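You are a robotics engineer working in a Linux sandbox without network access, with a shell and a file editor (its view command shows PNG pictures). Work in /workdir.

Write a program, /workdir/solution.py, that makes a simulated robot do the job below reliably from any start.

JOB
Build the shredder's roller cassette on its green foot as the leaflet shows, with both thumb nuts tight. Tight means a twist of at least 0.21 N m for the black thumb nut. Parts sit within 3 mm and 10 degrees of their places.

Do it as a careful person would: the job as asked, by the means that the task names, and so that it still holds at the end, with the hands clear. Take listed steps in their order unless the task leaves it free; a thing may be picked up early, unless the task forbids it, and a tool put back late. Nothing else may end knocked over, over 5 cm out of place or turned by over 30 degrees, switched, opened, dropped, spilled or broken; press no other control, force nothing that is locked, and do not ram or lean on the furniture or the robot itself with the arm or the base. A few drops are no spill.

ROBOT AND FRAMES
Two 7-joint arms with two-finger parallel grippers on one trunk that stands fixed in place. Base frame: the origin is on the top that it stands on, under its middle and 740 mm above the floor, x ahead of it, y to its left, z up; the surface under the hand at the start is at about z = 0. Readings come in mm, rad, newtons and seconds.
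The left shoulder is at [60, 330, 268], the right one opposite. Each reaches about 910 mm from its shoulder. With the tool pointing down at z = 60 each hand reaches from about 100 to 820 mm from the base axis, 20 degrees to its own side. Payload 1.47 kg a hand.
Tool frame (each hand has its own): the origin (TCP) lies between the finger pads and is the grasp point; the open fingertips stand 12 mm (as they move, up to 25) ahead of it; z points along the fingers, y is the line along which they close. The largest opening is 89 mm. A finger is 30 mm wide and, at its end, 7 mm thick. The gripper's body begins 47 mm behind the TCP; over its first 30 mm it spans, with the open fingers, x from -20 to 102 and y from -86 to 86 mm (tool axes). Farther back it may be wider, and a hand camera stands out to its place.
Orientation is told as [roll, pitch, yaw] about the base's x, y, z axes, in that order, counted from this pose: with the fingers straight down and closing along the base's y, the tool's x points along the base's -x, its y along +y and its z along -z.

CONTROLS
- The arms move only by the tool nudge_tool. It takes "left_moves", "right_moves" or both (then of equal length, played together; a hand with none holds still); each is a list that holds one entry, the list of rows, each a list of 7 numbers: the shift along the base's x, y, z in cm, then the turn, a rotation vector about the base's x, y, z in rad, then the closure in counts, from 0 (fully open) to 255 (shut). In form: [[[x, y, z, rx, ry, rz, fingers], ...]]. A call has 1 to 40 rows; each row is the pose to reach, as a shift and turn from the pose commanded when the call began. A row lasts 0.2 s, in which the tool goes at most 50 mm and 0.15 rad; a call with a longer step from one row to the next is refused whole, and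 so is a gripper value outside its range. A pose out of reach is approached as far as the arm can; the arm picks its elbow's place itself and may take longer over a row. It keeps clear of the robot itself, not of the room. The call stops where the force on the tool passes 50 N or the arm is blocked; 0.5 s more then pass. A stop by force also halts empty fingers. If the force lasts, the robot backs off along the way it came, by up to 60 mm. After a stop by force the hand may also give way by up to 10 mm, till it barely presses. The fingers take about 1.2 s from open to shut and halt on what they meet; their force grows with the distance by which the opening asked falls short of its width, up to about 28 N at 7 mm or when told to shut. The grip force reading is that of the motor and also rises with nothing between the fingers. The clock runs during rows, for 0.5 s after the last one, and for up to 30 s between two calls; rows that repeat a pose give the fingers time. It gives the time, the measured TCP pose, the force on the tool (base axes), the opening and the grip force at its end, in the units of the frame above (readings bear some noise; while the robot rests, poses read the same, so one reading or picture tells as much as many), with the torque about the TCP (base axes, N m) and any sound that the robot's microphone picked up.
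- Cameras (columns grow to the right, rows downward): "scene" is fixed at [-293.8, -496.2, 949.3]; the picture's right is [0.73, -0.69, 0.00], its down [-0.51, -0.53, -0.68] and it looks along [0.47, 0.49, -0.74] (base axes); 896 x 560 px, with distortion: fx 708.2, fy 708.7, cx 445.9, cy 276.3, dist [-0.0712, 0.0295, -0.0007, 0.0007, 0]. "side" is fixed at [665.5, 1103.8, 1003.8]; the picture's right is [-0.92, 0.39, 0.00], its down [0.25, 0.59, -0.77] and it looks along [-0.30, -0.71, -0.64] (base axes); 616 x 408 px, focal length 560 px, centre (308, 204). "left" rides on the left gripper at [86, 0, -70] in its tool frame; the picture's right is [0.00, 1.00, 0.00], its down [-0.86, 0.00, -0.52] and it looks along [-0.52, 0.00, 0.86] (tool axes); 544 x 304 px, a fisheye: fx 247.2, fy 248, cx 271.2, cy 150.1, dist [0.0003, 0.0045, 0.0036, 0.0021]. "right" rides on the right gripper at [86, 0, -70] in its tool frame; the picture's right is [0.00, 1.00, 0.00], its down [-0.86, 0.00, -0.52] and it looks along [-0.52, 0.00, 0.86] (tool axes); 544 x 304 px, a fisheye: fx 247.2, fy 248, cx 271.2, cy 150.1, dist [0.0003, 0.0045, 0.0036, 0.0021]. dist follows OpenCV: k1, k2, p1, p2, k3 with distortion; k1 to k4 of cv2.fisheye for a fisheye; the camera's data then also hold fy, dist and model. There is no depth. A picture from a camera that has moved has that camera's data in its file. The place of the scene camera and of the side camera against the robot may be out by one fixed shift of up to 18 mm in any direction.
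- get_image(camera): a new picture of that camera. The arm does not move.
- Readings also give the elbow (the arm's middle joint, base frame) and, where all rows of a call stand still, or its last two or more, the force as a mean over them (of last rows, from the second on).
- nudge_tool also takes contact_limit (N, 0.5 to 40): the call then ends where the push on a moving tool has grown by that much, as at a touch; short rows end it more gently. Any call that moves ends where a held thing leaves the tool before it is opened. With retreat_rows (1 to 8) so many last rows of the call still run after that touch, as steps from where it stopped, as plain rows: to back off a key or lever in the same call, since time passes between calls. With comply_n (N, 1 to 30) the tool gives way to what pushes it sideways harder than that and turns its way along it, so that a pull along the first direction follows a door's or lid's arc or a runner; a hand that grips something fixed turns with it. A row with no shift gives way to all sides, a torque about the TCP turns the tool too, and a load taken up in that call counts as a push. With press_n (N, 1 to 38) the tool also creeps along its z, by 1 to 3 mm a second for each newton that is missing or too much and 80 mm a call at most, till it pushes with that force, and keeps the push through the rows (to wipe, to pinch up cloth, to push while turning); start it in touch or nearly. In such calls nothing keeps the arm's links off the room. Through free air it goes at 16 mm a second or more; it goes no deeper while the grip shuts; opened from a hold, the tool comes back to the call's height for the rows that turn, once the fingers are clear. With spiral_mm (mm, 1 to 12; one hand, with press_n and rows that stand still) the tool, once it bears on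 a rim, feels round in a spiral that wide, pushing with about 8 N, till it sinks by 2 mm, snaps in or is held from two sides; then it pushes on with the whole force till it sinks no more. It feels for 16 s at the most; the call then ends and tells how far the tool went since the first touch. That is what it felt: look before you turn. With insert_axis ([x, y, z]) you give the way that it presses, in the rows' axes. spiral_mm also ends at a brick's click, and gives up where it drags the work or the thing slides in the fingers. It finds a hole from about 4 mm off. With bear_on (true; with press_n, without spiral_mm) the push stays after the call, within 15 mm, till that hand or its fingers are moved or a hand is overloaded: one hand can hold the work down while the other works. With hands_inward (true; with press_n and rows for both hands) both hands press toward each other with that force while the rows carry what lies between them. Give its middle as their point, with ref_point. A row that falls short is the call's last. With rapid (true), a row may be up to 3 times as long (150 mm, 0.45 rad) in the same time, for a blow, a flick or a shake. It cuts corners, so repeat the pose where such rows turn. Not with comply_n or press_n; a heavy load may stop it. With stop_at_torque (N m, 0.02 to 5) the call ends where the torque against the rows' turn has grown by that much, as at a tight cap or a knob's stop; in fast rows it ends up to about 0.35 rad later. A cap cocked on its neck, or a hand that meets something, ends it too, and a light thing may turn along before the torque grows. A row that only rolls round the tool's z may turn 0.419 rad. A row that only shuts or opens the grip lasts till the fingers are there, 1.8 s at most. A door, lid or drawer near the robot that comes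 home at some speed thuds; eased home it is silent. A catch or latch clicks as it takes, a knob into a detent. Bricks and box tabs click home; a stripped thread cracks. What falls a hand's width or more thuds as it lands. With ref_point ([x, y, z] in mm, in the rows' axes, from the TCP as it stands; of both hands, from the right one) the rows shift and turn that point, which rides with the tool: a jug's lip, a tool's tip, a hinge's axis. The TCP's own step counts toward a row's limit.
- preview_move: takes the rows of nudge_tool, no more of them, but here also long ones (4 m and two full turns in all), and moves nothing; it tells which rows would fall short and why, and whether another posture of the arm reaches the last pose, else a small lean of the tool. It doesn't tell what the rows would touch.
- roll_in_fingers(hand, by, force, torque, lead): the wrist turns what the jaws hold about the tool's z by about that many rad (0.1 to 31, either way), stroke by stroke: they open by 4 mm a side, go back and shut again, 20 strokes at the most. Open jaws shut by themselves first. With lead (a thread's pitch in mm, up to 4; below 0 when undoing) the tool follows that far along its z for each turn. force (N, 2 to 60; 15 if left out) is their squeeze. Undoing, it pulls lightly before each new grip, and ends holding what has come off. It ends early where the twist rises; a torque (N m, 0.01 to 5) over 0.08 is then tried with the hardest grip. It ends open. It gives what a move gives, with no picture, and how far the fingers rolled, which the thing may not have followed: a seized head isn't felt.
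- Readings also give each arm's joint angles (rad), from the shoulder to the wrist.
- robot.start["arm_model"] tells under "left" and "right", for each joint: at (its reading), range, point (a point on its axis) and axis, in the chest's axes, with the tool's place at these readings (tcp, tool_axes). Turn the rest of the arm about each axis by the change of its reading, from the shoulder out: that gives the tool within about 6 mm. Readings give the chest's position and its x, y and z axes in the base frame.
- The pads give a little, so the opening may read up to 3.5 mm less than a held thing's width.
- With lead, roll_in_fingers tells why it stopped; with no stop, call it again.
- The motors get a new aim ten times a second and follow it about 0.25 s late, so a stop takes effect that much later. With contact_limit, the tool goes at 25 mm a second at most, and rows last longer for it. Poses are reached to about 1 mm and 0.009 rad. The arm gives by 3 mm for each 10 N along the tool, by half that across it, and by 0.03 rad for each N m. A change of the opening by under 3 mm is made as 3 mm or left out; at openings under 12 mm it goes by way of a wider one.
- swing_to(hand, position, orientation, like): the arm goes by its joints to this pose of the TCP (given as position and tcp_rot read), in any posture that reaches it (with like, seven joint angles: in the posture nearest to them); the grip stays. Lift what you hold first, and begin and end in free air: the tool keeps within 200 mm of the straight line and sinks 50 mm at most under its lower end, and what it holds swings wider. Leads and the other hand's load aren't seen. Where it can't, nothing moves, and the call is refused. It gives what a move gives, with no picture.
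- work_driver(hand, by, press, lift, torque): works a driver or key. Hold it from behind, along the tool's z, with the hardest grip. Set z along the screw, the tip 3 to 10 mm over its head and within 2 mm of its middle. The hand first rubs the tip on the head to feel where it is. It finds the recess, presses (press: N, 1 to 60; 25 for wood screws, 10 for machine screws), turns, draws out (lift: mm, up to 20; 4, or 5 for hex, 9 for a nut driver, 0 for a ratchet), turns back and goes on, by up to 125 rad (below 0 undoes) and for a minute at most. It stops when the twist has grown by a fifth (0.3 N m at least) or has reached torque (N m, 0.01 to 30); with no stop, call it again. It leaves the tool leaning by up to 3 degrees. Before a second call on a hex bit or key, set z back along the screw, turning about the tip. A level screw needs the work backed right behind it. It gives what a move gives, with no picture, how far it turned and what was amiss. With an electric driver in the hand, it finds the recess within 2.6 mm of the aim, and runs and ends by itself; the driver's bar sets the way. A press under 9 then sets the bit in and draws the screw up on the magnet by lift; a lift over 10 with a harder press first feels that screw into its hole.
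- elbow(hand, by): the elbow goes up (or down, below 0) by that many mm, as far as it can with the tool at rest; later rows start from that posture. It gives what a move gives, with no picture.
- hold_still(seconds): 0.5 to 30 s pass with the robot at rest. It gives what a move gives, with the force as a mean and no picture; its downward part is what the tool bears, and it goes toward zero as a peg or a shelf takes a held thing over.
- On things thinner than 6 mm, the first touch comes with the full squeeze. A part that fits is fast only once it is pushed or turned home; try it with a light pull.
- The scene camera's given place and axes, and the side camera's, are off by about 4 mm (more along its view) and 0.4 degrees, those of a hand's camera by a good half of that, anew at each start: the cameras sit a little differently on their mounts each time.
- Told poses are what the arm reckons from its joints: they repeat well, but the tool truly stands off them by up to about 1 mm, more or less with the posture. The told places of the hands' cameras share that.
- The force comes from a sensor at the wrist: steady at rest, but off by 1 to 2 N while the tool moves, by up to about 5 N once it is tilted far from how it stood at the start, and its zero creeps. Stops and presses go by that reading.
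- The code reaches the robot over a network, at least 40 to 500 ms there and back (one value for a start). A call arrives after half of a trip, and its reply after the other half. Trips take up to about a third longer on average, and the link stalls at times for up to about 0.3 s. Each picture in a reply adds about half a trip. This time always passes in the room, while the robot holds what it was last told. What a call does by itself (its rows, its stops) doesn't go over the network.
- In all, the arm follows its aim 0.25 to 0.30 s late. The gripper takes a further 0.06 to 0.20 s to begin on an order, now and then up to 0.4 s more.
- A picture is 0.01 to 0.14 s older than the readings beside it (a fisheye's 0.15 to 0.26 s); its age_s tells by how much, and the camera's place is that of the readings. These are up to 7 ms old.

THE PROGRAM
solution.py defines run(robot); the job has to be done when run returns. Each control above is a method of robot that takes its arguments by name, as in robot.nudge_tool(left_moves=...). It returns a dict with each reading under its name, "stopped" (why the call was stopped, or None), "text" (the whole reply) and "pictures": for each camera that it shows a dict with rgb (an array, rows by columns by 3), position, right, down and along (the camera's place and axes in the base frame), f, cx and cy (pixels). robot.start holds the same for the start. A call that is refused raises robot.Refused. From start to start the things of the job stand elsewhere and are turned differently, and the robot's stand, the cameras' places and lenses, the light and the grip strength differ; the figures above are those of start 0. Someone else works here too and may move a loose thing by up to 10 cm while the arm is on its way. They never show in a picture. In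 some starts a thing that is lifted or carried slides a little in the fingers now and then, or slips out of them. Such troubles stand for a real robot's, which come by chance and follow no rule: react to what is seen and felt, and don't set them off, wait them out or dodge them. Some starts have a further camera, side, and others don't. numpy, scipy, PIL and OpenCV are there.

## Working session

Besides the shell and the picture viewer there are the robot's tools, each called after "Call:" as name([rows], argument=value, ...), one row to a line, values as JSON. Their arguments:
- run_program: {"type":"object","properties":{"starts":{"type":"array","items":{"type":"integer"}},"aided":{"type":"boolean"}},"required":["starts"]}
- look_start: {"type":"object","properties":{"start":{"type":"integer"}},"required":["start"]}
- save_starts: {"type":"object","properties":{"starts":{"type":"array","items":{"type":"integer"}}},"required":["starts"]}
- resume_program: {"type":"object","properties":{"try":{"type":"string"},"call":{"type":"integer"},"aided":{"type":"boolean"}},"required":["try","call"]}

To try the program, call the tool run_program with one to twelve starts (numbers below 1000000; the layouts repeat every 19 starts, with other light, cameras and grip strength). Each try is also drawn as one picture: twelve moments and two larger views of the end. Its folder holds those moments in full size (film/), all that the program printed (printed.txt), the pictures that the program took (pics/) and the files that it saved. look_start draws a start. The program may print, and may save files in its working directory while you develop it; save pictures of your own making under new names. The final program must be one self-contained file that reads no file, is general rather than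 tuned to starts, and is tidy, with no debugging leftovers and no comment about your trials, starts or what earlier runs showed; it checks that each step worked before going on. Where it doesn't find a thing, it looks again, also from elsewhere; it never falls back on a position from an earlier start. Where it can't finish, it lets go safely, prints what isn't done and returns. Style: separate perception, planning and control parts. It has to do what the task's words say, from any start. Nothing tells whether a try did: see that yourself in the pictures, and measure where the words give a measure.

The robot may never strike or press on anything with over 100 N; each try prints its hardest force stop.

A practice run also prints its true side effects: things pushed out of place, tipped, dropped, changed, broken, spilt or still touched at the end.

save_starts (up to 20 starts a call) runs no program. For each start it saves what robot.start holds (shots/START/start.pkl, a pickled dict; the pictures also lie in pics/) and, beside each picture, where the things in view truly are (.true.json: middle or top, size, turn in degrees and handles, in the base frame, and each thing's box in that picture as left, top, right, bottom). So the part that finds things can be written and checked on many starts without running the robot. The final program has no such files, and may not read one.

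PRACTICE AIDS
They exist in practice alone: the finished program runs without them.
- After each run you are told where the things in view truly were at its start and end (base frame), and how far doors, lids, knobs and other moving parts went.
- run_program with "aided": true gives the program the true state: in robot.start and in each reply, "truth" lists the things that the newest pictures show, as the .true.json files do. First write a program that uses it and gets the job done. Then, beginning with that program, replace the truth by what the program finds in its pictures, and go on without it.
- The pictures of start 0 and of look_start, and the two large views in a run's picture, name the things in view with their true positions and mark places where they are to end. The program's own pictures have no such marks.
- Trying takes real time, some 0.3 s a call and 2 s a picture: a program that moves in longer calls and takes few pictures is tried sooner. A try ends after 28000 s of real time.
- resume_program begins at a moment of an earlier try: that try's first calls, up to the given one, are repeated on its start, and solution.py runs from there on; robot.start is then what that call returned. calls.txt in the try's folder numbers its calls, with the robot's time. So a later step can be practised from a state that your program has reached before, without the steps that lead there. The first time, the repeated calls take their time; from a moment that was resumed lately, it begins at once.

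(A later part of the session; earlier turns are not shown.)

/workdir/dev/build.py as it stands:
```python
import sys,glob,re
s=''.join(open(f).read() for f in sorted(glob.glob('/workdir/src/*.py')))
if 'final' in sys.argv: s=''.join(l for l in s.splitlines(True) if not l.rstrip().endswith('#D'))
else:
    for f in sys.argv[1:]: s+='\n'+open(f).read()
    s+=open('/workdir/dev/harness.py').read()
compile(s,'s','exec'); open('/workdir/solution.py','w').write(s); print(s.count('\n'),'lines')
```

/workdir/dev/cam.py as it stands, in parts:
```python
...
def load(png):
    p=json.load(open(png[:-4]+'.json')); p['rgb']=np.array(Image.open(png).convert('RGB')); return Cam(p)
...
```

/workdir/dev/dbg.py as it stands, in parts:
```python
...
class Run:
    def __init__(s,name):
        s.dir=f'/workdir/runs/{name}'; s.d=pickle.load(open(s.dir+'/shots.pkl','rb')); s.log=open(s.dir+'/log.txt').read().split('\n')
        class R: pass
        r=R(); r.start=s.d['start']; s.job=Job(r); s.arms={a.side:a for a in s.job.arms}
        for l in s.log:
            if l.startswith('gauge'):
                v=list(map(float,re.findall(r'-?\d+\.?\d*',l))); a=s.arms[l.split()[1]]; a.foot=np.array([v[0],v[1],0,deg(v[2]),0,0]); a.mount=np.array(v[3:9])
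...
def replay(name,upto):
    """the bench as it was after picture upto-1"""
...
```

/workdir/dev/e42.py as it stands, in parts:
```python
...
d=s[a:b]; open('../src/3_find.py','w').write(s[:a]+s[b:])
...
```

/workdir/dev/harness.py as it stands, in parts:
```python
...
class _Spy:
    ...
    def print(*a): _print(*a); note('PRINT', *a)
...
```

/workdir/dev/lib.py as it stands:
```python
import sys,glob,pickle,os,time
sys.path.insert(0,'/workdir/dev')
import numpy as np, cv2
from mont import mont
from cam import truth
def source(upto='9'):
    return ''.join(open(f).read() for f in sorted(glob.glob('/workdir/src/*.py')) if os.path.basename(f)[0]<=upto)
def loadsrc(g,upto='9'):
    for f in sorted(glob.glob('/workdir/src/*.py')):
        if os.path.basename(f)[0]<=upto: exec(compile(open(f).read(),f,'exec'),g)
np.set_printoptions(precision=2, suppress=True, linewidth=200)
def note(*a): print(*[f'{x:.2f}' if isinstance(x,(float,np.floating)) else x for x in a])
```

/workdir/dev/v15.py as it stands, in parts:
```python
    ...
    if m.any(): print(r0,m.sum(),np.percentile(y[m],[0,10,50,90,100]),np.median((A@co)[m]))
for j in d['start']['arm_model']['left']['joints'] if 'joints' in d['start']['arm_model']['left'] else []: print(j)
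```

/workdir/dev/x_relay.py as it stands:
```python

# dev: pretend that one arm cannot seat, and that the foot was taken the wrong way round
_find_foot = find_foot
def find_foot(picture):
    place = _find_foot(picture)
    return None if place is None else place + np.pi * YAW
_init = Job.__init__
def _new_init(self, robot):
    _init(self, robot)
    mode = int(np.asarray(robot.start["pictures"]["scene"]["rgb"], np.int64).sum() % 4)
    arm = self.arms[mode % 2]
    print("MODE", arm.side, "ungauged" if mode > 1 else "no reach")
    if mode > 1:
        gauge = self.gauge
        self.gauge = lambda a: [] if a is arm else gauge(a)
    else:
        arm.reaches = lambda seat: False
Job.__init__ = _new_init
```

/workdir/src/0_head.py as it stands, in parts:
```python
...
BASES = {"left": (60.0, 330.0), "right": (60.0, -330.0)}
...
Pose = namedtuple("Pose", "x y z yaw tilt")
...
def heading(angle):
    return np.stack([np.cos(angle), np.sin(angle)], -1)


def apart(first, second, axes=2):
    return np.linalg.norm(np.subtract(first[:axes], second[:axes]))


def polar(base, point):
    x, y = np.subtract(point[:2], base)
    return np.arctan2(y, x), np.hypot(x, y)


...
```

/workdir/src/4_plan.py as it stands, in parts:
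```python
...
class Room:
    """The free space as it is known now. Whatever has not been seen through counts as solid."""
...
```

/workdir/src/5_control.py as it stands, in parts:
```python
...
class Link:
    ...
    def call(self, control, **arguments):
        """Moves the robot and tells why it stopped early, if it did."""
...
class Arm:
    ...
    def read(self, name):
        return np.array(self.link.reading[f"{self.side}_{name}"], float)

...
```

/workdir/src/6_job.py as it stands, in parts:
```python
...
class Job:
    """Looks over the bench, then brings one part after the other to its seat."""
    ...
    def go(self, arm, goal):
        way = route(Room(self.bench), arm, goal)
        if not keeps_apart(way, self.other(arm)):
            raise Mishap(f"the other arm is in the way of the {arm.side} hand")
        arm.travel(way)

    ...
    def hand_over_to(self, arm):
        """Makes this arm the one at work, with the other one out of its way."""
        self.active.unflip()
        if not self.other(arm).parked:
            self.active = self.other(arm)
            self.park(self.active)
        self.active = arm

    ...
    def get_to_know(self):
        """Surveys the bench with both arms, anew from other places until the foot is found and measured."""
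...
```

```bash
cd /workdir; python3 dev/build.py dev/x_relay.py; grep -c relay runs/052_start11/log.txt runs/052_start5/log.txt; grep -B8 -A12 "PRINT Trying" runs/052_start11/log.txt | grep -v "    pic" | cut -c1-170
```

```text
1961 lines
runs/052_start11/log.txt:5
runs/052_start5/log.txt:6
    truth black gear cover [330.0, -250.0, 35.0] 90.00 0 tcp [ 330.  -251.2  174.7]
  on pins 1 0.89 1.00 [0.01 0.05 0.09] 0.12
STEP ring 22 39 483.70
    truth ribbed steel ring [367.0, 69.0, 6.0] -13.00 0 tcp [367.1  66.6  85.7]
  closer [366.48  67.12   0.    -0.23   0.     0.  ] [366.48  67.12  23.22  -1.54   0.  ] 71 1.36
  grip 44.7 0.8 [-0.08 -0.12  0.18 -0.   -0.  ]
PRINT Trying again, as the fingers missed the ring.
STEP ring 22 39 499.70
  parked right True [ 277.6 -640.8]
    truth ribbed steel ring [356.0, 159.0, 6.0] -10.00 0 tcp [354.8 157.4 175.1]
    truth ribbed steel ring [356.0, 159.0, 6.0] -10.00 0 tcp [355.3 157.7 174.8]
    truth ribbed steel ring [356.0, 159.0, 6.0] -10.00 0 tcp [355.2 157.9 174.5]
    truth ribbed steel ring [356.0, 159.0, 6.0] -10.00 0 tcp [354.9 157.1 175.2]
--
  in hand [0.8  0.72 0.72 0.5  0.64] [ 0.19 -0.04  0.21  0.01 -0.11]
  lowered 84.01 [ 0.4  -0.4   0.01  0.    0.  ]
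    truth ribbed steel ring [330.0, -228.0, 89.0] -151.00 0 tcp [ 329.7 -228.8  174.8]
  on pins 1 0.89 1.00 [-0.01  0.38 -0.75] -0.14
STEP spacer -22 83 911.00
  closer [ 167.56 -347.88    0.      0.      0.      0.  ] [ 169.97 -348.52   30.2    -3.4    -0.44] 45 11.07
PRINT Trying again, as the fingers did not get down to the spacer.
STEP spacer -22 83 927.20
  stray spacer [ 168.95 -347.95   11.95] 0.83/3/10 0.81/4/16 0.81/4/17 0.80/5/19 0.78/13/170
  level? [0.7  0.95]
  STRAY spacer [ 167.04 -347.59    0.      0.      0.      0.  ]
    preview right hand would fall short: row 15 (row 15: the arm would meet the robot's body; short by 34.0 mm and 0.0 rad; no clear posture reaches the last pose from he
  unreachable right [ 172.08 -342.56   30.18   -5.5     0.66]
```

Call:
run_program(starts=[7,2,26,30], aided=true)

```text
start 7: the program ran to its end; ended at 1210 s after 575 calls; force stops 0; side effects: none; picture: runs/053_start7/film.png
truly, at the start (base frame, mm): cream gear middle [447.0, 406.0, 6.0], turned 132.0 degrees; cream gear middle [652.0, 267.0, 6.0], turned 133.0 degrees; black gear cover middle [11.0, 174.0, 4.0], turned 141.0 degrees; ribbed steel ring middle [488.0, 582.0, 6.0], turned 61.0 degrees; blue spacer middle [56.0, -101.0, 6.0], turned -13.0 degrees; ribbed steel ring middle [312.0, 534.0, 6.0], turned -35.0 degrees; blue spacer middle [218.0, 295.0, 6.0], turned 121.0 degrees; ribbed steel ring middle [610.0, 395.0, 6.0], turned 94.0 degrees; blue spacer middle [158.0, 166.0, 6.0], turned -92.0 degrees; ribbed steel ring middle [642.0, 553.0, 6.0], turned -98.0 degrees; blue spacer middle [200.0, 119.0, 6.0], turned -63.0 degrees; ribbed steel ring middle [283.0, 351.0, 6.0], turned 160.0 degrees; blue spacer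 middle [131.0, -2.0, 6.0], turned 134.0 degrees; green end plate middle [240.0, -176.0, 5.0], turned -44.0 degrees; bronze bush middle [559.0, 442.0, 9.0], turned 121.0 degrees; bronze bush middle [371.0, 387.0, 9.0], turned 166.0 degrees
truly, at the end (base frame, mm): cream gear middle [355.0, 242.0, 24.0], turned 165.0 degrees; cream gear middle [324.0, 210.0, 24.0], turned 174.0 degrees; black gear cover middle [339.0, 226.0, 35.0], turned -135.0 degrees; ribbed steel ring middle [355.0, 242.0, 45.0], turned 47.0 degrees; blue spacer middle [324.0, 210.0, 89.0], turned 91.0 degrees; ribbed steel ring middle [324.0, 211.0, 56.0], turned -3.0 degrees; blue spacer middle [325.0, 210.0, 67.0], turned 170.0 degrees; ribbed steel ring middle [355.0, 242.0, 67.0], turned 164.0 degrees; blue spacer middle [355.0, 242.0, 56.0], turned -62.0 degrees; ribbed steel ring middle [355.0, 242.0, 89.0], turned -74.0 degrees; blue spacer middle [324.0, 210.0, 45.0], turned 12.0 degrees; ribbed steel ring middle [324.0, 211.0, 78.0], turned 174.0 degrees; blue spacer middle [355.0, 242.0, 78.0], turned 170.0 degrees; green end plate middle [340.0, 226.0, 101.0], turned 45.0 degrees; bronze bush middle [355.0, 242.0, 106.0], turned 121.0 degrees; bronze bush middle [324.0, 210.0, 106.0], turned 151.0 degrees
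MODE right ungauged
Trying again, as the fingers missed the spacer.
A thumb nut is tightened to 0.27 N m.
A thumb nut is tightened to 0.27 N m.
The cassette is built and both thumb nuts are tight.
sim 1209 s, real 1081 s, cpu 58 s, 575 calls, 87 pics

start 2: the program ran to its end; ended at 1663 s after 830 calls; force stops 0; side effects: none; picture: runs/053_start2/film.png
truly, at the start (base frame, mm): cream gear middle [215.0, 315.0, 6.0], turned 169.0 degrees; cream gear middle [192.0, 532.0, 6.0], turned -143.0 degrees; black gear cover middle [120.0, -93.0, 4.0], turned -91.0 degrees; ribbed steel ring middle [104.0, 484.0, 6.0], turned 30.0 degrees; blue spacer middle [228.0, -161.0, 6.0], turned -35.0 degrees; ribbed steel ring middle [348.0, 302.0, 6.0], turned 157.0 degrees; blue spacer middle [399.0, 64.0, 6.0], turned 70.0 degrees; ribbed steel ring middle [401.0, 499.0, 6.0], turned -55.0 degrees; blue spacer middle [233.0, -352.0, 6.0], turned 145.0 degrees; ribbed steel ring middle [394.0, 412.0, 6.0], turned 90.0 degrees; blue spacer middle [276.0, -106.0, 6.0], turned 168.0 degrees; ribbed steel ring middle [197.0, 161.0, 6.0], turned 45.0 degrees; blue spacer middle [510.0, -163.0, 6.0], turned -90.0 degrees; green end plate middle [377.0, -162.0, 5.0], turned -87.0 degrees; bronze bush middle [248.0, -19.0, 9.0], turned 105.0 degrees; bronze bush middle [203.0, -13.0, 9.0], turned 71.0 degrees
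truly, at the end (base frame, mm): cream gear middle [280.0, 78.0, 24.0], turned 160.0 degrees; cream gear middle [280.0, 122.0, 24.0], turned 150.0 degrees; black gear cover middle [280.0, 100.0, 35.0], turned -90.0 degrees; ribbed steel ring middle [280.0, 122.0, 89.0], turned -29.0 degrees; blue spacer middle [280.0, 78.0, 67.0], turned -35.0 degrees; ribbed steel ring middle [280.0, 78.0, 56.0], turned 160.0 degrees; blue spacer middle [280.0, 78.0, 45.0], turned 71.0 degrees; ribbed steel ring middle [280.0, 122.0, 45.0], turned -90.0 degrees; blue spacer middle [279.0, 122.0, 78.0], turned 121.0 degrees; ribbed steel ring middle [280.0, 122.0, 67.0], turned 149.0 degrees; blue spacer middle [280.0, 122.0, 56.0], turned -177.0 degrees; ribbed steel ring middle [280.0, 78.0, 78.0], turned 100.0 degrees; blue spacer middle [279.0, 78.0, 89.0], turned -60.0 degrees; green end plate middle [280.0, 100.0, 101.0], turned -90.0 degrees; bronze bush middle [280.0, 78.0, 106.0], turned 134.0 degrees; bronze bush middle [280.0, 122.0, 106.0], turned 132.0 degrees
MODE right no reach
Trying again, as the left hand did not get where it was sent (stopped in row 15 (left hand): the held thing left the tool; the commanded pose is now the measured one).
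Trying again, as the left hand did not get where it was sent (stopped in row 8 (left hand): the held thing left the tool; the commanded pose is now the measured one).
Trying again, as the left hand did not get where it was sent (stopped in row 7 (left hand): the held thing left the tool; the commanded pose is now the measured one).
Trying again, as the left hand did not get where it was sent (stopped in row 19 (left hand): the held thing left the tool; the commanded pose is now the measured one).
Trying again, as the left hand did not get where it was sent (stopped in row 5 (left hand): the held thing left the tool; the commanded pose is now the measured one).
A thumb nut is tightened to 0.27 N m.
A thumb nut is tightened to 0.25 N m.
The cassette is built and both thumb nuts are tight.
sim 1663 s, real 1424 s, cpu 88 s, 830 calls, 146 pics

start 26: the program ran to its end; ended at 357 s after 191 calls; force stops 0; side effects: pressed on hw wall south with the arm or base; picture: runs/053_start26/film.png
truly, at the start (base frame, mm): cream gear middle [447.0, 406.0, 6.0], turned 132.0 degrees; cream gear middle [652.0, 267.0, 6.0], turned 133.0 degrees; black gear cover middle [11.0, 174.0, 4.0], turned 141.0 degrees; ribbed steel ring middle [488.0, 582.0, 6.0], turned 61.0 degrees; blue spacer middle [56.0, -101.0, 6.0], turned -13.0 degrees; ribbed steel ring middle [312.0, 534.0, 6.0], turned -35.0 degrees; blue spacer middle [218.0, 295.0, 6.0], turned 121.0 degrees; ribbed steel ring middle [610.0, 395.0, 6.0], turned 94.0 degrees; blue spacer middle [158.0, 166.0, 6.0], turned -92.0 degrees; ribbed steel ring middle [642.0, 553.0, 6.0], turned -98.0 degrees; blue spacer middle [200.0, 119.0, 6.0], turned -63.0 degrees; ribbed steel ring middle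 [283.0, 351.0, 6.0], turned 160.0 degrees; blue spacer middle [131.0, -2.0, 6.0], turned 134.0 degrees; green end plate middle [240.0, -176.0, 5.0], turned -44.0 degrees; bronze bush middle [559.0, 442.0, 9.0], turned 121.0 degrees; bronze bush middle [371.0, 387.0, 9.0], turned 166.0 degrees
truly, at the end (base frame, mm): cream gear middle [355.0, 242.0, 24.0], turned 45.0 degrees; cream gear middle [324.0, 211.0, 24.0], turned -65.0 degrees; black gear cover middle [11.0, 174.0, 4.0], turned 141.0 degrees; ribbed steel ring middle [488.0, 582.0, 6.0], turned 61.0 degrees; blue spacer middle [56.0, -101.0, 6.0], turned -13.0 degrees; ribbed steel ring middle [312.0, 534.0, 6.0], turned -35.0 degrees; blue spacer middle [218.0, 295.0, 6.0], turned 121.0 degrees; ribbed steel ring middle [610.0, 395.0, 6.0], turned 94.0 degrees; blue spacer middle [158.0, 166.0, 6.0], turned -92.0 degrees; ribbed steel ring middle [642.0, 553.0, 6.0], turned -98.0 degrees; blue spacer middle [200.0, 119.0, 6.0], turned -63.0 degrees; ribbed steel ring middle [283.0, 351.0, 6.0], turned 160.0 degrees; blue spacer middle [131.0, -2.0, 6.0], turned 134.0 degrees; green end plate middle [240.0, -176.0, 5.0], turned -44.0 degrees; bronze bush middle [559.0, 442.0, 9.0], turned 121.0 degrees; bronze bush middle [371.0, 387.0, 9.0], turned 166.0 degrees
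MODE left no reach
Trying again, as the right hand did not get where it was sent (stopped in row 4 (right hand): the arm was blocked (forearm on something outside); the commanded pose is now the measured one).
Trying again, as the right hand did not get where it was sent (stopped in row 5 (right hand): the arm was blocked (forearm on something outside); the commanded pose is now the measured one).
Trying again, as the right hand did not get where it was sent (stopped in row 3 (right hand): the arm was blocked (forearm on something outside); the commanded pose is now the measured one).
Trying again, as the right hand did not get where it was sent (stopped in row 4 (right hand): the arm was blocked; the commanded pose is now the measured one).
Trying again, as the right hand did not get where it was sent (stopped in row 4 (right hand): the arm was blocked; the commanded pose is now the measured one).
Trying again, as the right hand did not get where it was sent (stopped in row 7 (right hand): the arm was blocked (forearm on something outside); the commanded pose is now the measured one).
Trying again, as the right hand did not get where it was sent (stopped in row 5 (right hand): the arm was blocked (forearm on something outside); the commanded pose is now the measured one).
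Trying again, as the right hand did not get where it was sent (stopped in row 5 (right hand): the arm was blocked (forearm on something outside); the commanded pose is now the measured one).
Trying again, as the right hand did not get where it was sent (stopped in row 5 (right hand): the arm was blocked (forearm on something outside); the commanded pose is now the measured one).
Trying again, as the right hand did not get where it was sent (stopped in row 6 (right hand): the arm was blocked (forearm on something outside); the commanded pose is now the measured one).
Not done, as the gear cover could not be seated. Still to be fitted: gear cover, ring, spacer, ring, spacer, ring, spacer, ring, spacer, ring, spacer, end plate, bush, bush, thumb nut, thumb nut.
sim 357 s, real 277 s, cpu 38 s, 191 calls, 32 pics

start 30: the program ran to its end; ended at 1261 s after 527 calls; force stops 0; side effects: none; picture: runs/053_start30/film.png
truly, at the start (base frame, mm): cream gear middle [271.0, -39.0, 6.0], turned 114.0 degrees; cream gear middle [135.0, -163.0, 6.0], turned 34.0 degrees; black gear cover middle [175.0, -514.0, 4.0], turned 28.0 degrees; ribbed steel ring middle [139.0, -5.0, 6.0], turned 100.0 degrees; blue spacer middle [487.0, -200.0, 6.0], turned -95.0 degrees; ribbed steel ring middle [456.0, -347.0, 6.0], turned -172.0 degrees; blue spacer middle [179.0, -267.0, 6.0], turned 87.0 degrees; ribbed steel ring middle [235.0, 66.0, 6.0], turned 78.0 degrees; blue spacer middle [336.0, -616.0, 6.0], turned -77.0 degrees; ribbed steel ring middle [367.0, 69.0, 6.0], turned -13.0 degrees; blue spacer middle [280.0, -678.0, 6.0], turned 103.0 degrees; ribbed steel ring middle [612.0, 40.0, 6.0], turned -172.0 degrees; blue spacer middle [167.0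, -347.0, 6.0], turned 34.0 degrees; green end plate middle [459.0, -592.0, 5.0], turned -108.0 degrees; bronze bush middle [334.0, -505.0, 9.0], turned -150.0 degrees; bronze bush middle [442.0, -38.0, 9.0], turned 74.0 degrees
truly, at the end (base frame, mm): cream gear middle [330.0, -228.0, 24.0], turned 88.0 degrees; cream gear middle [330.0, -272.0, 24.0], turned 40.0 degrees; black gear cover middle [330.0, -250.0, 35.0], turned 90.0 degrees; ribbed steel ring middle [330.0, -272.0, 78.0], turned -139.0 degrees; blue spacer middle [330.0, -272.0, 67.0], turned -94.0 degrees; ribbed steel ring middle [330.0, -272.0, 56.0], turned -141.0 degrees; blue spacer middle [330.0, -228.0, 78.0], turned 118.0 degrees; ribbed steel ring middle [330.0, -228.0, 67.0], turned 90.0 degrees; blue spacer middle [330.0, -272.0, 45.0], turned -11.0 degrees; ribbed steel ring middle [330.0, -228.0, 45.0], turned -30.0 degrees; blue spacer middle [330.0, -228.0, 56.0], turned 178.0 degrees; ribbed steel ring middle [330.0, -228.0, 89.0], turned -150.0 degrees; blue spacer middle [330.0, -272.0, 89.0], turned 45.0 degrees; green end plate middle [330.0, -250.0, 101.0], turned -90.0 degrees; bronze bush middle [330.0, -272.0, 106.0], turned -117.0 degrees; bronze bush middle [330.0, -228.0, 106.0], turned 74.0 degrees
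MODE left no reach
A thumb nut is tightened to 0.27 N m.
A thumb nut is tightened to 0.25 N m.
The cassette is built and both thumb nuts are tight.
sim 1260 s, real 1134 s, cpu 52 s, 527 calls, 85 pics
```

```bash
cd /workdir; grep -v "    truth" runs/053_start26/log.txt | awk '/STEP gear cover/{c++} c>=1' | head -24 | cut -c1-220; cd dev; cat > v34.py <<'E'
from dbg import *
r=Run('053_start26'); C=r.d['calls']
ks=[i for i,c in enumerate(C) if c['stopped'] and 'blocked' in c['stopped']]
for c in C[ks[0]-4:ks[2]+2]: print(np.array(c['right_position']),np.array(c['right_tcp_rot']),np.array(c['right_joint angles']),np.array(c['right_elbow']),(c['stopped'] or '')[:30])
E
python3 v34.py
```

```text
STEP gear cover 0 31 269.10
  unreachable right [ 11.64 176.76  23.4   -0.69   0.  ]
  unreachable right [ 34.87 157.77  23.4   -0.69   0.  ]
  unreachable right [ 58.1  138.78  23.4   -0.69   0.  ]
  unreachable right [-11.58 195.74  23.4   -0.69   0.  ]
  unreachable right [ 11.64 176.76  23.4   -3.83   0.  ]
  unreachable right [ 27.13 164.1   23.4   -3.83   0.  ]
  unreachable right [ 42.61 151.44  23.4   -3.83   0.  ]
  unreachable right [ -3.84 189.41  23.4   -3.83   0.  ]
  unreachable right [ 15.34 173.73  26.14  -0.69   0.22]
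  unreachable right [ 38.57 154.74  26.14  -0.69   0.22]
  unreachable right [-19.32 202.07  23.4   -3.83   0.  ]
  unreachable right [ 31.17 160.79  26.14  -0.69  -0.22]
    pic 24 right call 128
    stop 130 stopped in row 4 (right hand): the arm was blocked (forearm on something outside); the commanded pose is now the measured one
PRINT Trying again, as the right hand did not get where it was sent (stopped in row 4 (right hand): the arm was blocked (forearm on something outside); the commanded pose is now the measured one).
STEP gear cover 0 31 278.40
    pic 25 right call 135
    stop 137 stopped in row 5 (right hand): the arm was blocked (forearm on something outside); the commanded pose is now the measured one
PRINT Trying again, as the right hand did not get where it was sent (stopped in row 5 (right hand): the arm was blocked (forearm on something outside); the commanded pose is now the measured one).
STEP gear cover 0 31 287.20
    stop 141 stopped in row 3 (right hand): the arm was blocked (forearm on something outside); the commanded pose is now the measured one
PRINT Trying again, as the right hand did not get where it was sent (stopped in row 3 (right hand): the arm was blocked (forearm on something outside); the commanded pose is now the measured one).
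STEP gear cover 0 31 292.30
[324.9 210.7 116. ] [ 0.    0.   -2.18] [ 1.76  0.73 -0.84  1.58  0.59  1.09 -0.19] [  58.  -104.   461.9] stopped in row 11 (right hand)
[324.9 210.7 116. ] [ 0.    0.   -2.18] [ 1.76  0.73 -0.84  1.58  0.59  1.09 -0.19] [  58.  -104.   461.9] 
[325.1 210.4 175.5] [ 0.    0.   -2.36] [ 1.77  0.67 -0.89  1.51  0.54  1.22  0.01] [  59.  -117.9  477.1] 
[278.4 -18.7 344.6] [ 0.    0.09 -2.18] [ 2.03 -0.65 -0.77  2.1  -0.47  1.45  0.43] [ 157.1 -444.9  525. ] 
[277.  -17.1 346. ] [ 0.    0.23 -2.18] [ 1.9  -0.72 -0.66  2.23 -0.51  1.31  0.45] [ 143.2 -472.1  515.9] stopped in row 4 (right hand):
[276.9 -17.1 345.9] [ 0.    0.23 -2.18] [ 1.9  -0.72 -0.66  2.23 -0.51  1.31  0.45] [ 143.2 -472.1  515.9] 
[276.9 -17.1 345.9] [ 0.    0.23 -2.18] [ 1.9  -0.72 -0.66  2.23 -0.51  1.31  0.45] [ 143.2 -472.1  515.9] 
[321.6 -53.2 345.2] [-0.    0.1  -2.33] [ 1.87 -0.64 -0.76  2.11 -0.46  1.45  0.43] [ 137.9 -458.   524.9] 
[248.  -46.3 296.1] [ 0.01  0.1  -2.16] [ 1.83 -0.72 -0.62  2.36 -0.45  1.33  0.42] [ 131.1 -478.8  516.1] stopped in row 5 (right hand):
[248.1 -46.3 296.1] [ 0.01  0.1  -2.16] [ 1.83 -0.73 -0.62  2.36 -0.45  1.33  0.42] [ 131.1 -478.8  516.1] 
[248.2 -46.3 296.2] [-0.01  0.1  -2.16] [ 1.83 -0.73 -0.63  2.36 -0.44  1.33  0.42] [ 131.  -480.1  515. ] 
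[242.9 -63.7 291.1] [ 0.01  0.1  -2.17] [ 1.72 -0.76 -0.55  2.42 -0.42  1.33  0.4 ] [ 113.1 -493.9  511. ] stopped in row 3 (right hand):
[243.  -63.7 291.1] [ 0.01  0.1  -2.17] [ 1.72 -0.76 -0.55  2.42 -0.42  1.33  0.4 ] [ 113.1 -493.9  511. ] 
```

View /workdir/runs/053_start26/film.png

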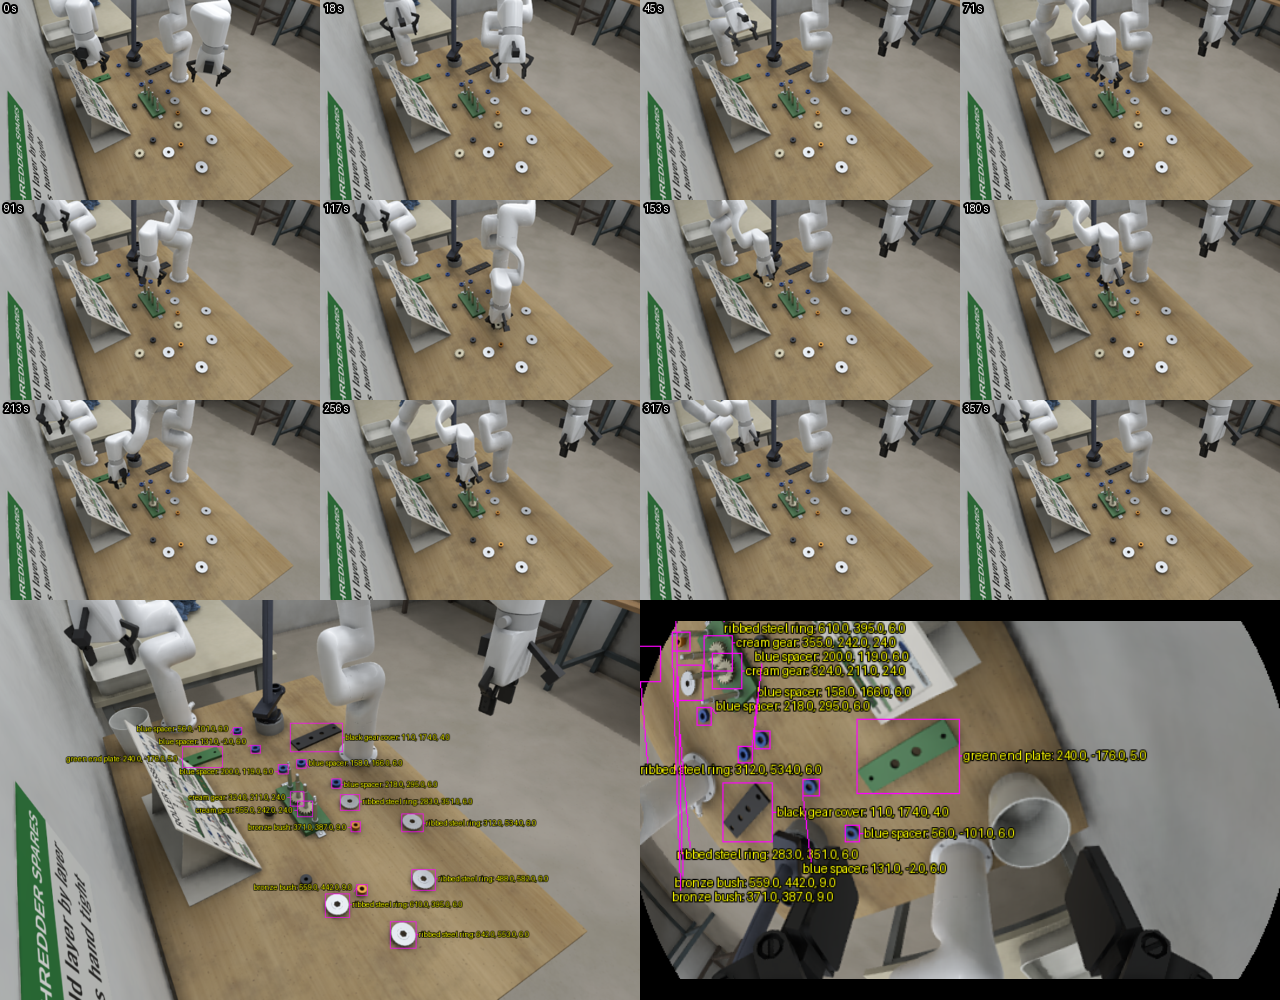

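```bash
cd /workdir/dev; cat > v35.py <<'E'
from dbg import *
import glob
w=np.array([.7071,-.7071,0])
for d in sorted(glob.glob('/workdir/runs/*_start*')):
    n=int(d.split('start')[-1])
    if n%19!=7 or not os.path.exists(d+'/shots.pkl'): continue
    D=pickle.load(open(d+'/shots.pkl','rb'))
    C=D.get('calls')
    if not C: continue
    e=np.array([c['right_elbow'] for c in C])@w; k=e.argmax(); c=C[k]
    print(d.split('/')[-1],len(C),'start',round(np.array(D['start']['right_elbow'])@w),'max',e.max().round(),k,np.array(c['right_position']),np.array(c['right_joint angles']),np.array(c['right_elbow']))
rr,b=replay('053_start26',24); room=Room(b); print(room.walls[3:6], np.degrees(np.arctan2(*room.AHEAD[3:6].T[::-1])))
D=pickle.load(open('/workdir/runs/053_start26/shots.pkl','rb'))
seen=None
for c in D['calls']:
    p=np.array(c['right_position'])
    if seen is None or apart(p,seen,3)>60:
        seen=p; print(p,np.array(c['right_tcp_rot'])[1:],np.array(c['right_joint angles'])[:4],np.array(c['right_elbow']),round(np.array(c['right_elbow'])@w))
print(D['start']['arm_model']['right'])
E
python3 v35.py | cut -c1-1500
```

```text
Traceback (most recent call last):
  File "/workdir/dev/v35.py", line 8, in <module>
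    C=D.get('calls')
      ^^^^^
AttributeError: 'list' object has no attribute 'get'
```

```bash
cd /workdir/dev; sed -i "s/    C=D.get('calls')/    C=D.get('calls') if isinstance(D,dict) else None/" v35.py; python3 v35.py | cut -c1-1200 | head -60
```

```text
023_start7 7 start 274 max 274.0 0 [390.4  33.7 355.5] [ 0.75  0.05  0.09  1.62 -0.    1.48 -2.3 ] [ 105.9 -281.   558.1]
024_start7 101 start 274 max 309.0 19 [340.4 227.  174.7] [ 0.46  0.81  0.99  1.38 -0.67  1.31 -1.73] [ 247.9 -189.   449.9]
025_start7 116 start 274 max 307.0 19 [339.4 226.5 174.9] [ 0.46  0.8   0.98  1.38 -0.67  1.31 -1.74] [ 246.9 -187.9  451.1]
026_start7 75 start 274 max 308.0 19 [339.9 227.2 175.7] [ 0.46  0.8   0.98  1.37 -0.67  1.31 -1.73] [ 247.  -188.1  451. ]
027_start7 87 start 274 max 308.0 19 [340.6 227.3 175.4] [ 0.46  0.81  0.98  1.37 -0.67  1.31 -1.73] [ 248.  -187.9  449.9]
034_start7 794 start 274 max 308.0 19 [339.8 226.8 174.1] [ 0.46  0.8   0.98  1.38 -0.67  1.31 -1.73] [ 246.9 -188.   450.9]
035_start7 139 start 274 max 310.0 19 [339.6 226.4 175.2] [ 0.45  0.81  0.99  1.38 -0.68  1.31 -1.73] [ 249.  -188.9  449.9]
038_start7 58 start 274 max 308.0 19 [340.7 227.  175.4] [ 0.46  0.81  0.99  1.37 -0.67  1.32 -1.74] [ 248.  -187.9  450. ]
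039_start26 361 start 291 max 309.0 16 [339.7 226.  174.5] [ 0.46  0.8   0.98  1.38 -0.67  1.31 -1.74] [ 248.1 -189.   451. ]
047_start45 666 start 268 max 303.0 19 [338.9 226.  175.1] [ 0.48  0.78  0.94  1.38 -0.63  1.29 -1.75] [ 242.1 -186.8  455.9]
050_start45 376 start 268 max 303.0 19 [338.6 226.5 175.1] [ 0.48  0.78  0.94  1.38 -0.63  1.29 -1.75] [ 242.1 -186.8  454.9]
051_start64 412 start 293 max 354.0 245 [ 215.8 -153.4  164.8] [ 1.13 -0.85 -0.28  2.88 -0.24  1.1  -1.32] [  -6.  -506.   499.1]
052_start7 506 start 274 max 365.0 435 [  97.1 -113.2  175.4] [ 1.27 -0.93  0.12  2.9   0.11  1.17 -2.18] [  -6.  -522.1  485.8]
053_start26 110 start 291 max 443.0 94 [114.6 -98.6 290.4] [ 1.64 -0.98 -0.17  2.61 -0.19  1.42  0.22] [  84.  -543.1  475. ]
053_start7 411 start 274 max 298.0 225 [ 214.3 -150.8  165. ] [ 0.9  -0.81 -0.04  2.88 -0.03  1.07 -1.5 ] [ -48.9 -470.   507.1]
[546.74 560.45 628.26] [-48. -44. -40.]
[346.4 -80.8 399.8] [ 0.1  -2.42] [ 0.4  -0.41  0.24  1.96] [  -8. -346.  557.] 239
[289.7  -2.  345.2] [ 0.1  -2.19] [ 0.51 -0.38  0.37  2.08] [  -2.9 -344.   559. ] 241
[341.4 224.4 175.1] [-0.    0.05] [1.03 0.57 0.1  1.42] [ 159.9 -155.2  487. ] 223
[ 336.7 -245.6  400.2] [ 0.1  -2.85] [ 1.25 -0.87 -0.5   2.13] [  23.3 -522.1  491.9] 386
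[227.1  40.3 165.1] [-0.   -2.43] [ 1.63 -0.14 -0.47  2.37] [  84.  -324.   565.2] 288
[227.5  40.8  86.1] [-0.   -2.42] [ 1.61  0.04 -0.46  2.46] [  81.2 -271.   559. ] 249
[227.5  39.9  24.7] [ 0.   -2.43] [ 1.63  0.22 -0.46  2.48] [  76.9 -218.   543.2] 209
[356.1 240.9 157.1] [ 0.  -2.7] [ 1.4   0.71 -0.46  1.3 ] [ 121.1 -109.9  460.2] 163
[ 337.3 -245.4  400. ] [ 0.11 -2.85] [ 1.09 -0.81 -0.43  2.15] [  -3.9 -499.1  504.8] 350
[307.1  34.4 164.8] [ 0.   -0.99] [ 1.79 -0.03 -0.81  2.25] [  90.9 -294.   562. ] 272
[307.   34.6  86.3] [ 0.   -0.99] [ 1.81  0.19 -0.83  2.33] [  77.1 -233.   549. ] 219
[308.4  35.6  24.1] [ 0.   -0.99] [ 1.7   0.38 -0.69  2.33] [  74.9 -179.9  524.9] 180
[325.8 210.5 157.3] [-0.   -2.18] [ 1.77  0.7  -0.89  1.53] [  58.2 -112.9  471.2] 121
[278.4 -18.7 344.6] [ 0.09 -2.18] [ 2.03 -0.65 -0.77  2.1 ] [ 157.1 -444.9  525. ] 426
[248.  -46.3 296.1] [ 0.1  -2.16] [ 1.83 -0.72 -0.62  2.36] [ 131.1 -478.8  516.1] 431
[ 236.2 -124.   272. ] [ 0.1  -2.28] [ 1.47 -0.93 -0.43  2.59] [  59.9 -538.   481. ] 423
[ 226.2 -185.9  259.5] [ 0.1  -2.43] [ 1.32 -1.16 -0.38  2.72] [  17.  -576.   430.2] 419
[213.9 -84.2 260.4] [ 0.09 -2.13] [ 1.56 -0.83 -0.43  2.58] [  80.  -513.1  501.8] 419
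[ 104.8 -109.5  181.5] [ 0.02 -2.1 ] [ 1.59 -0.93 -0.2   2.88] [  74.9 -533.1  485.2] 430
[159.9 -57.8 259.7] [ 0.1  -1.93] [ 1.62 -0.79 -0.32  2.59] [  86.  -501.9  510. ] 416
[114.6 -98.6 290.4] [ 0.1 -1.8] [ 1.64 -0.98 -0.17  2.61] [  84.  -543.1  475. ] 443
[168.4 -61.2 259.8] [ 0.1  -1.95] [ 1.58 -0.78 -0.3   2.59] [  77.1 -500.9  511. ] 409
[111.8 -85.4 261. ] [ 0.1  -1.78] [ 1.6  -0.94 -0.17  2.68] [  75.1 -536.1  483. ] 432
[  93.8 -132.8  314.7] [ 0.11 -1.74] [ 1.48 -1.1  -0.03  2.59] [  39.  -566.9  447. ] 428
[ 337.5 -245.4  400.1] [ 0.09 -2.85] [ 0.98 -0.77 -0.39  2.14] [ -16.9 -482.2  512. ] 329
{'at': [0.55083, 0.17296, 0.17122, 1.58232, -0.03037, 1.38841, -2.41431], 'range': [[-3.05433, 3.05433], [-2.02458, 2.05949], [-3.05433, 3.05433], [-0.05236, 3.15905], [-3.05433, 3.05433], [-1.65806, 3.10669], [-3.05433, 3.05433]], 'point': [[60.0, -330.0, 0.0], [60.0, -330.0, 0.0], [103.0, -303.6, 288.7], [141.7, -269.3, 279.8], [405.9, -38.4, 293.9], [405.9, -38.4, 293.9], [462.8, 12.0, 197.0]], 'axis': [[0.0, 0.0, 1.0], [-0.5235, 0.8521, 0.0], [0.1467, 0.0901, 0.9851], [-0.6588, 0.7518, 0.0293], [0.7362, 0.6521, -0.181], [-0.6632, 0.7485, -0.0005], [0.0007, -0.0001, -1.0]], 'slides': [False, False, False, False, False, False, False], 'tcp': [462.9, 12.0, 47.2], 'tool_axes': [[-1.0, 0.0022, -0.0007], [0.0022, 1.0, -0.0001], [0.0007, -0.0001, -1.0]]}
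```

```bash
cd /workdir/dev; cat > v36.py <<'E'
from dbg import *
import glob
rows=[]
for d in sorted(glob.glob('/workdir/runs/05[0-3]_*')):
    C=pickle.load(open(d+'/shots.pkl','rb'))['calls']; out=[]
    for side,sg in (('left',1),('right',-1)):
        J=np.array([c[side+'_joint angles'] for c in C]); E=np.array([c[side+'_elbow'] for c in C]); P=np.array([c[side+'_position'] for c in C])
        base=np.array(BASES[side]); u=P[:,:2]-base; u/=np.linalg.norm(u,axis=1)[:,None]
        lat=np.cross(np.c_[u,0*u[:,0]],np.c_[E[:,:2]-base,0*u[:,0]])[:,2]*sg
        out.append(f'{side[0]} j3 {J[:,2].min():.2f}..{J[:,2].max():.2f} lat {lat.min():.0f}..{lat.max():.0f} step {abs(np.diff(lat)).max():.0f} elbowz {E[:,2].min():.0f} xmin {E[:,0].min():.0f}')
    print(d.split('/')[-1],*out,sep=' | ')
E
python3 v36.py
```

```text
050_start45 | l j3 -0.35..2.68 lat -287..295 step 308 elbowz 295 xmin -232 | r j3 -0.19..0.94 lat -261..99 step 287 elbowz 363 xmin -200
050_start51 | l j3 -1.24..0.99 lat -179..135 step 172 elbowz 499 xmin -109 | r j3 -0.81..1.09 lat -167..174 step 188 elbowz 472 xmin -127
050_start52 | l j3 -0.80..1.05 lat -240..108 step 219 elbowz 434 xmin -111 | r j3 -0.70..1.04 lat -66..194 step 207 elbowz 482 xmin -141
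050_start53 | l j3 -0.39..1.10 lat -265..64 step 226 elbowz 396 xmin -130 | r j3 -0.54..1.13 lat -117..190 step 191 elbowz 484 xmin -139
050_start54 | l j3 -1.37..0.89 lat -221..166 step 195 elbowz 404 xmin -173 | r j3 -0.68..0.94 lat -71..208 step 229 elbowz 466 xmin -145
050_start55 | l j3 -0.43..2.02 lat -185..54 step 173 elbowz 489 xmin -111 | r j3 -2.82..1.17 lat -176..220 step 287 elbowz 463 xmin -148
050_start56 | l j3 -1.19..0.93 lat -103..168 step 125 elbowz 473 xmin -110 | r j3 -0.97..0.42 lat -62..214 step 231 elbowz 465 xmin -126
050_start57 | l j3 -0.65..1.39 lat -203..109 step 169 elbowz 472 xmin -146 | r j3 -0.53..1.41 lat -218..90 step 199 elbowz 469 xmin -151
050_start58 | l j3 -0.35..1.41 lat -167..102 step 189 elbowz 460 xmin -150 | r j3 -1.80..0.61 lat -87..229 step 179 elbowz 438 xmin -121
050_start59 | l j3 -1.89..0.89 lat -168..282 step 243 elbowz 360 xmin -154 | r j3 -0.79..0.67 lat -42..206 step 214 elbowz 474 xmin -144
050_start60 | l j3 -0.55..2.66 lat -114..278 step 219 elbowz 374 xmin -164 | r j3 -0.73..0.56 lat -50..135 step 149 elbowz 497 xmin -113
050_start61 | l j3 -0.36..2.33 lat -253..112 step 189 elbowz 423 xmin -192 | r j3 -2.36..0.44 lat -85..230 step 230 elbowz 440 xmin -124
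051_start62 | l j3 -0.35..0.97 lat -129..90 step 109 elbowz 462 xmin -139 | r j3 -0.85..0.73 lat -104..163 step 173 elbowz 395 xmin -126
051_start63 | l j3 -0.34..1.24 lat -230..106 step 204 elbowz 395 xmin -146 | r j3 -0.55..0.64 lat -59..88 step 84 elbowz 488 xmin -118
051_start64 | l j3 -0.50..2.65 lat -288..294 step 213 elbowz 259 xmin -235 | r j3 -0.41..1.01 lat -275..135 step 283 elbowz 340 xmin -213
051_start65 | l j3 -0.27..1.81 lat -193..102 step 180 elbowz 446 xmin -136 | r j3 -2.20..0.73 lat -155..242 step 300 elbowz 371 xmin -115
051_start66 | l j3 -0.14..1.22 lat -223..140 step 246 elbowz 405 xmin -173 | r j3 -0.73..1.03 lat -139..135 step 135 elbowz 443 xmin -139
051_start67 | l j3 -0.21..2.46 lat -185..297 step 223 elbowz 229 xmin -217 | r j3 -2.08..0.76 lat -232..227 step 302 elbowz 390 xmin -145
051_start68 | l j3 -0.08..1.19 lat -113..122 step 199 elbowz 420 xmin -117 | r j3 -0.51..2.21 lat -281..108 step 230 elbowz 327 xmin -177
051_start69 | l j3 -0.49..1.24 lat -141..73 step 132 elbowz 492 xmin -134 | r j3 -2.42..0.64 lat -196..204 step 237 elbowz 384 xmin -106
051_start70 | l j3 -0.58..0.95 lat -134..97 step 140 elbowz 489 xmin -129 | r j3 -0.82..1.10 lat -166..189 step 212 elbowz 437 xmin -126
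051_start71 | l j3 -0.39..1.95 lat -240..126 step 240 elbowz 436 xmin -180 | r j3 -0.57..1.12 lat -78..173 step 207 elbowz 494 xmin -133
051_start72 | l j3 -0.41..0.82 lat -145..72 step 174 elbowz 485 xmin -121 | r j3 -0.86..1.10 lat -105..209 step 256 elbowz 472 xmin -145
051_start73 | l j3 -0.41..1.88 lat -230..90 step 227 elbowz 437 xmin -143 | r j3 -2.85..0.62 lat -279..288 step 292 elbowz 316 xmin -205
052_start11 | l j3 -0.61..0.65 lat -128..168 step 164 elbowz 384 xmin -208 | r j3 0.03..2.84 lat -207..298 step 270 elbowz 136 xmin -223
052_start2 | l j3 -1.14..1.06 lat -225..153 step 230 elbowz 360 xmin -223 | r j3 -1.78..0.14 lat -21..298 step 261 elbowz 231 xmin -188
052_start5 | l j3 -0.44..2.66 lat -201..285 step 207 elbowz 333 xmin -158 | r j3 -0.78..0.35 lat -59..152 step 154 elbowz 506 xmin -108
052_start7 | l j3 -0.62..1.83 lat -291..142 step 236 elbowz 297 xmin -226 | r j3 0.02..0.59 lat -122..25 step 83 elbowz 397 xmin -199
053_start2 | l j3 -0.81..2.60 lat -186..297 step 226 elbowz 228 xmin -226 | r j3 -2.23..0.14 lat -26..257 step 265 elbowz 414 xmin -141
053_start26 | l j3 -0.34..1.10 lat -118..53 step 141 elbowz 460 xmin -100 | r j3 -0.89..0.37 lat -101..173 step 240 elbowz 430 xmin -85
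053_start30 | l j3 -0.47..0.55 lat -109..161 step 166 elbowz 461 xmin -114 | r j3 -0.59..2.32 lat -277..103 step 263 elbowz 339 xmin -177
053_start7 | l j3 -2.74..0.79 lat -296..237 step 247 elbowz 249 xmin -211 | r j3 -0.07..0.42 lat -68..17 step 56 elbowz 507 xmin -99
```

```bash
cd /workdir; cat > dev/x_elbow.py <<'E'

def run(robot):
    job = Job(robot); job.get_to_know()
    arm = job.arms[1]
    def show(t):
        e = arm.read("elbow"); b = polar(arm.base, arm.pose)[0]
        print(t, np.array(arm.pose), arm.read("joint angles"), e, 'lat %.0f' % ((e[:2] - arm.base) @ heading(b + np.pi / 2)), 't %.1f' % job.link.reading["time"])
    def up():
        job.link.call("elbow", hand="right", by=200); show(" up"); note(job.link.reading["text"][:300])
    show("parked"); up()
    job.hand_over_to(arm)
    for goal in [Pose(227, 40, 165, -2.43, 0), Pose(356, 241, 175, -2.7, 0), Pose(278, -19, 345, -2.18, 0.1), Pose(97, -113, 175, -1.7, 0), Pose(356, 241, 175, -0.2, 0), Pose(200, -150, 175, -2.0, 0)]:
        job.go(arm, goal); show("went"); up()
E
python3 dev/build.py dev/x_elbow.py
```

```text
1956 lines
```

Call:
run_program(starts=[26], aided=true)

```text
start 26: the program ran to its end; ended at 141 s after 69 calls; force stops 0; side effects: none; picture: runs/054_start26/film.png
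truly, at the start (base frame, mm): cream gear middle [447.0, 406.0, 6.0], turned 132.0 degrees; cream gear middle [652.0, 267.0, 6.0], turned 133.0 degrees; black gear cover middle [11.0, 174.0, 4.0], turned 141.0 degrees; ribbed steel ring middle [488.0, 582.0, 6.0], turned 61.0 degrees; blue spacer middle [56.0, -101.0, 6.0], turned -13.0 degrees; ribbed steel ring middle [312.0, 534.0, 6.0], turned -35.0 degrees; blue spacer middle [218.0, 295.0, 6.0], turned 121.0 degrees; ribbed steel ring middle [610.0, 395.0, 6.0], turned 94.0 degrees; blue spacer middle [158.0, 166.0, 6.0], turned -92.0 degrees; ribbed steel ring middle [642.0, 553.0, 6.0], turned -98.0 degrees; blue spacer middle [200.0, 119.0, 6.0], turned -63.0 degrees; ribbed steel ring middle [283.0, 351.0, 6.0], turned 160.0 degrees; blue spacer middle [131.0, -2.0, 6.0], turned 134.0 degrees; green end plate middle [240.0, -176.0, 5.0], turned -44.0 degrees; bronze bush middle [559.0, 442.0, 9.0], turned 121.0 degrees; bronze bush middle [371.0, 387.0, 9.0], turned 166.0 degrees
truly, at the end (base frame, mm): cream gear middle [447.0, 406.0, 6.0], turned 132.0 degrees; cream gear middle [652.0, 267.0, 6.0], turned 133.0 degrees; black gear cover middle [11.0, 174.0, 4.0], turned 141.0 degrees; ribbed steel ring middle [488.0, 582.0, 6.0], turned 61.0 degrees; blue spacer middle [56.0, -101.0, 6.0], turned -13.0 degrees; ribbed steel ring middle [312.0, 534.0, 6.0], turned -35.0 degrees; blue spacer middle [218.0, 295.0, 6.0], turned 121.0 degrees; ribbed steel ring middle [610.0, 395.0, 6.0], turned 94.0 degrees; blue spacer middle [158.0, 166.0, 6.0], turned -92.0 degrees; ribbed steel ring middle [642.0, 553.0, 6.0], turned -98.0 degrees; blue spacer middle [200.0, 119.0, 6.0], turned -63.0 degrees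; ribbed steel ring middle [283.0, 351.0, 6.0], turned 160.0 degrees; blue spacer middle [131.0, -2.0, 6.0], turned 134.0 degrees; green end plate middle [240.0, -176.0, 5.0], turned -44.0 degrees; bronze bush middle [559.0, 442.0, 9.0], turned 121.0 degrees; bronze bush middle [371.0, 387.0, 9.0], turned 166.0 degrees
parked [ 336.7  -245.2   400.9    -2.85    0.1 ] [ 1.26 -0.87 -0.5   2.13 -0.44  1.71  0.53] [  25.  -522.   493.1] lat -173 t 95.1
 up [ 336.8  -244.8   401.     -2.84    0.1 ] [ 0.34 -0.68 -0.02  2.16 -0.02  1.57  0.02] [ -76. -379.  528.] lat -7 t 103.4
went [226.6   39.3  164.6   -2.43  -0.  ] [ 0.6  -0.15  0.54  2.38  0.1   0.9   0.36] [  45.1 -307.1  564.2] lat 23 t 112.3
 up [226.7   39.3  164.9   -2.43   0.  ] [ 0.6  -0.15  0.54  2.38  0.1   0.9   0.36] [  44.9 -308.1  563.9] lat 23 t 113.5
went [356.1 241.4 174.2  -2.7  -0. ] [ 0.8   0.7   0.44  1.27 -0.3   1.24  0.81] [ 200.  -153.1  462.1] lat -43 t 116.1
 up [356.4 241.6 174.7  -2.7   0. ] [ 0.99  0.66  0.15  1.27 -0.1   1.22  0.7 ] [ 173.9 -141.   468. ] lat -14 t 117.5
went [277.7  -19.   345.1   -2.19   0.1 ] [ 0.87 -0.42  0.07  2.14  0.03  1.32 -0.02] [  12.  -381.8  557.2] lat 10 t 120.6
 up [277.6  -19.   345.    -2.19   0.1 ] [ 0.87 -0.42  0.07  2.14  0.03  1.32 -0.02] [  12.  -381.8  557.2] lat 10 t 121.7
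went [  97.3 -113.7  174.9   -1.7    0. ] [ 1.19 -0.94  0.2   2.9   0.18  1.18 -0.21] [ -27.  -517.9  481.9] lat 54 t 124.5
 up [  97.4 -113.4  175.1   -1.7    0. ] [ 1.19 -0.94  0.2   2.9   0.18  1.18 -0.21] [ -27.  -517.1  481.8] lat 54 t 125.7
went [355.2  241.7  175.    -0.2   -0.01] [ 1.1   0.65 -0.    1.28 -0.    1.21 -1.85] [ 160.  -135.1  470. ] lat 1 t 131.9
 up [355.3  241.8  175.3   -0.2   -0.01] [ 1.1   0.65 -0.01  1.28 -0.    1.21 -1.85] [ 160.  -135.1  470. ] lat 1 t 133.1
went [ 200.6  -150.7   174.9    -2.      0.01] [ 0.9  -0.88 -0.    2.88  0.    1.13 -0.24] [ -59.1 -481.   494.7] lat 1 t 139.8
 up [ 200.6  -150.8   174.8    -2.      0.01] [ 0.9  -0.88 -0.    2.88  0.    1.13 -0.24] [ -59.1 -481.   494.7] lat 0 t 140.9
sim 141 s, real 102 s, cpu 20 s, 69 calls, 16 pics
```

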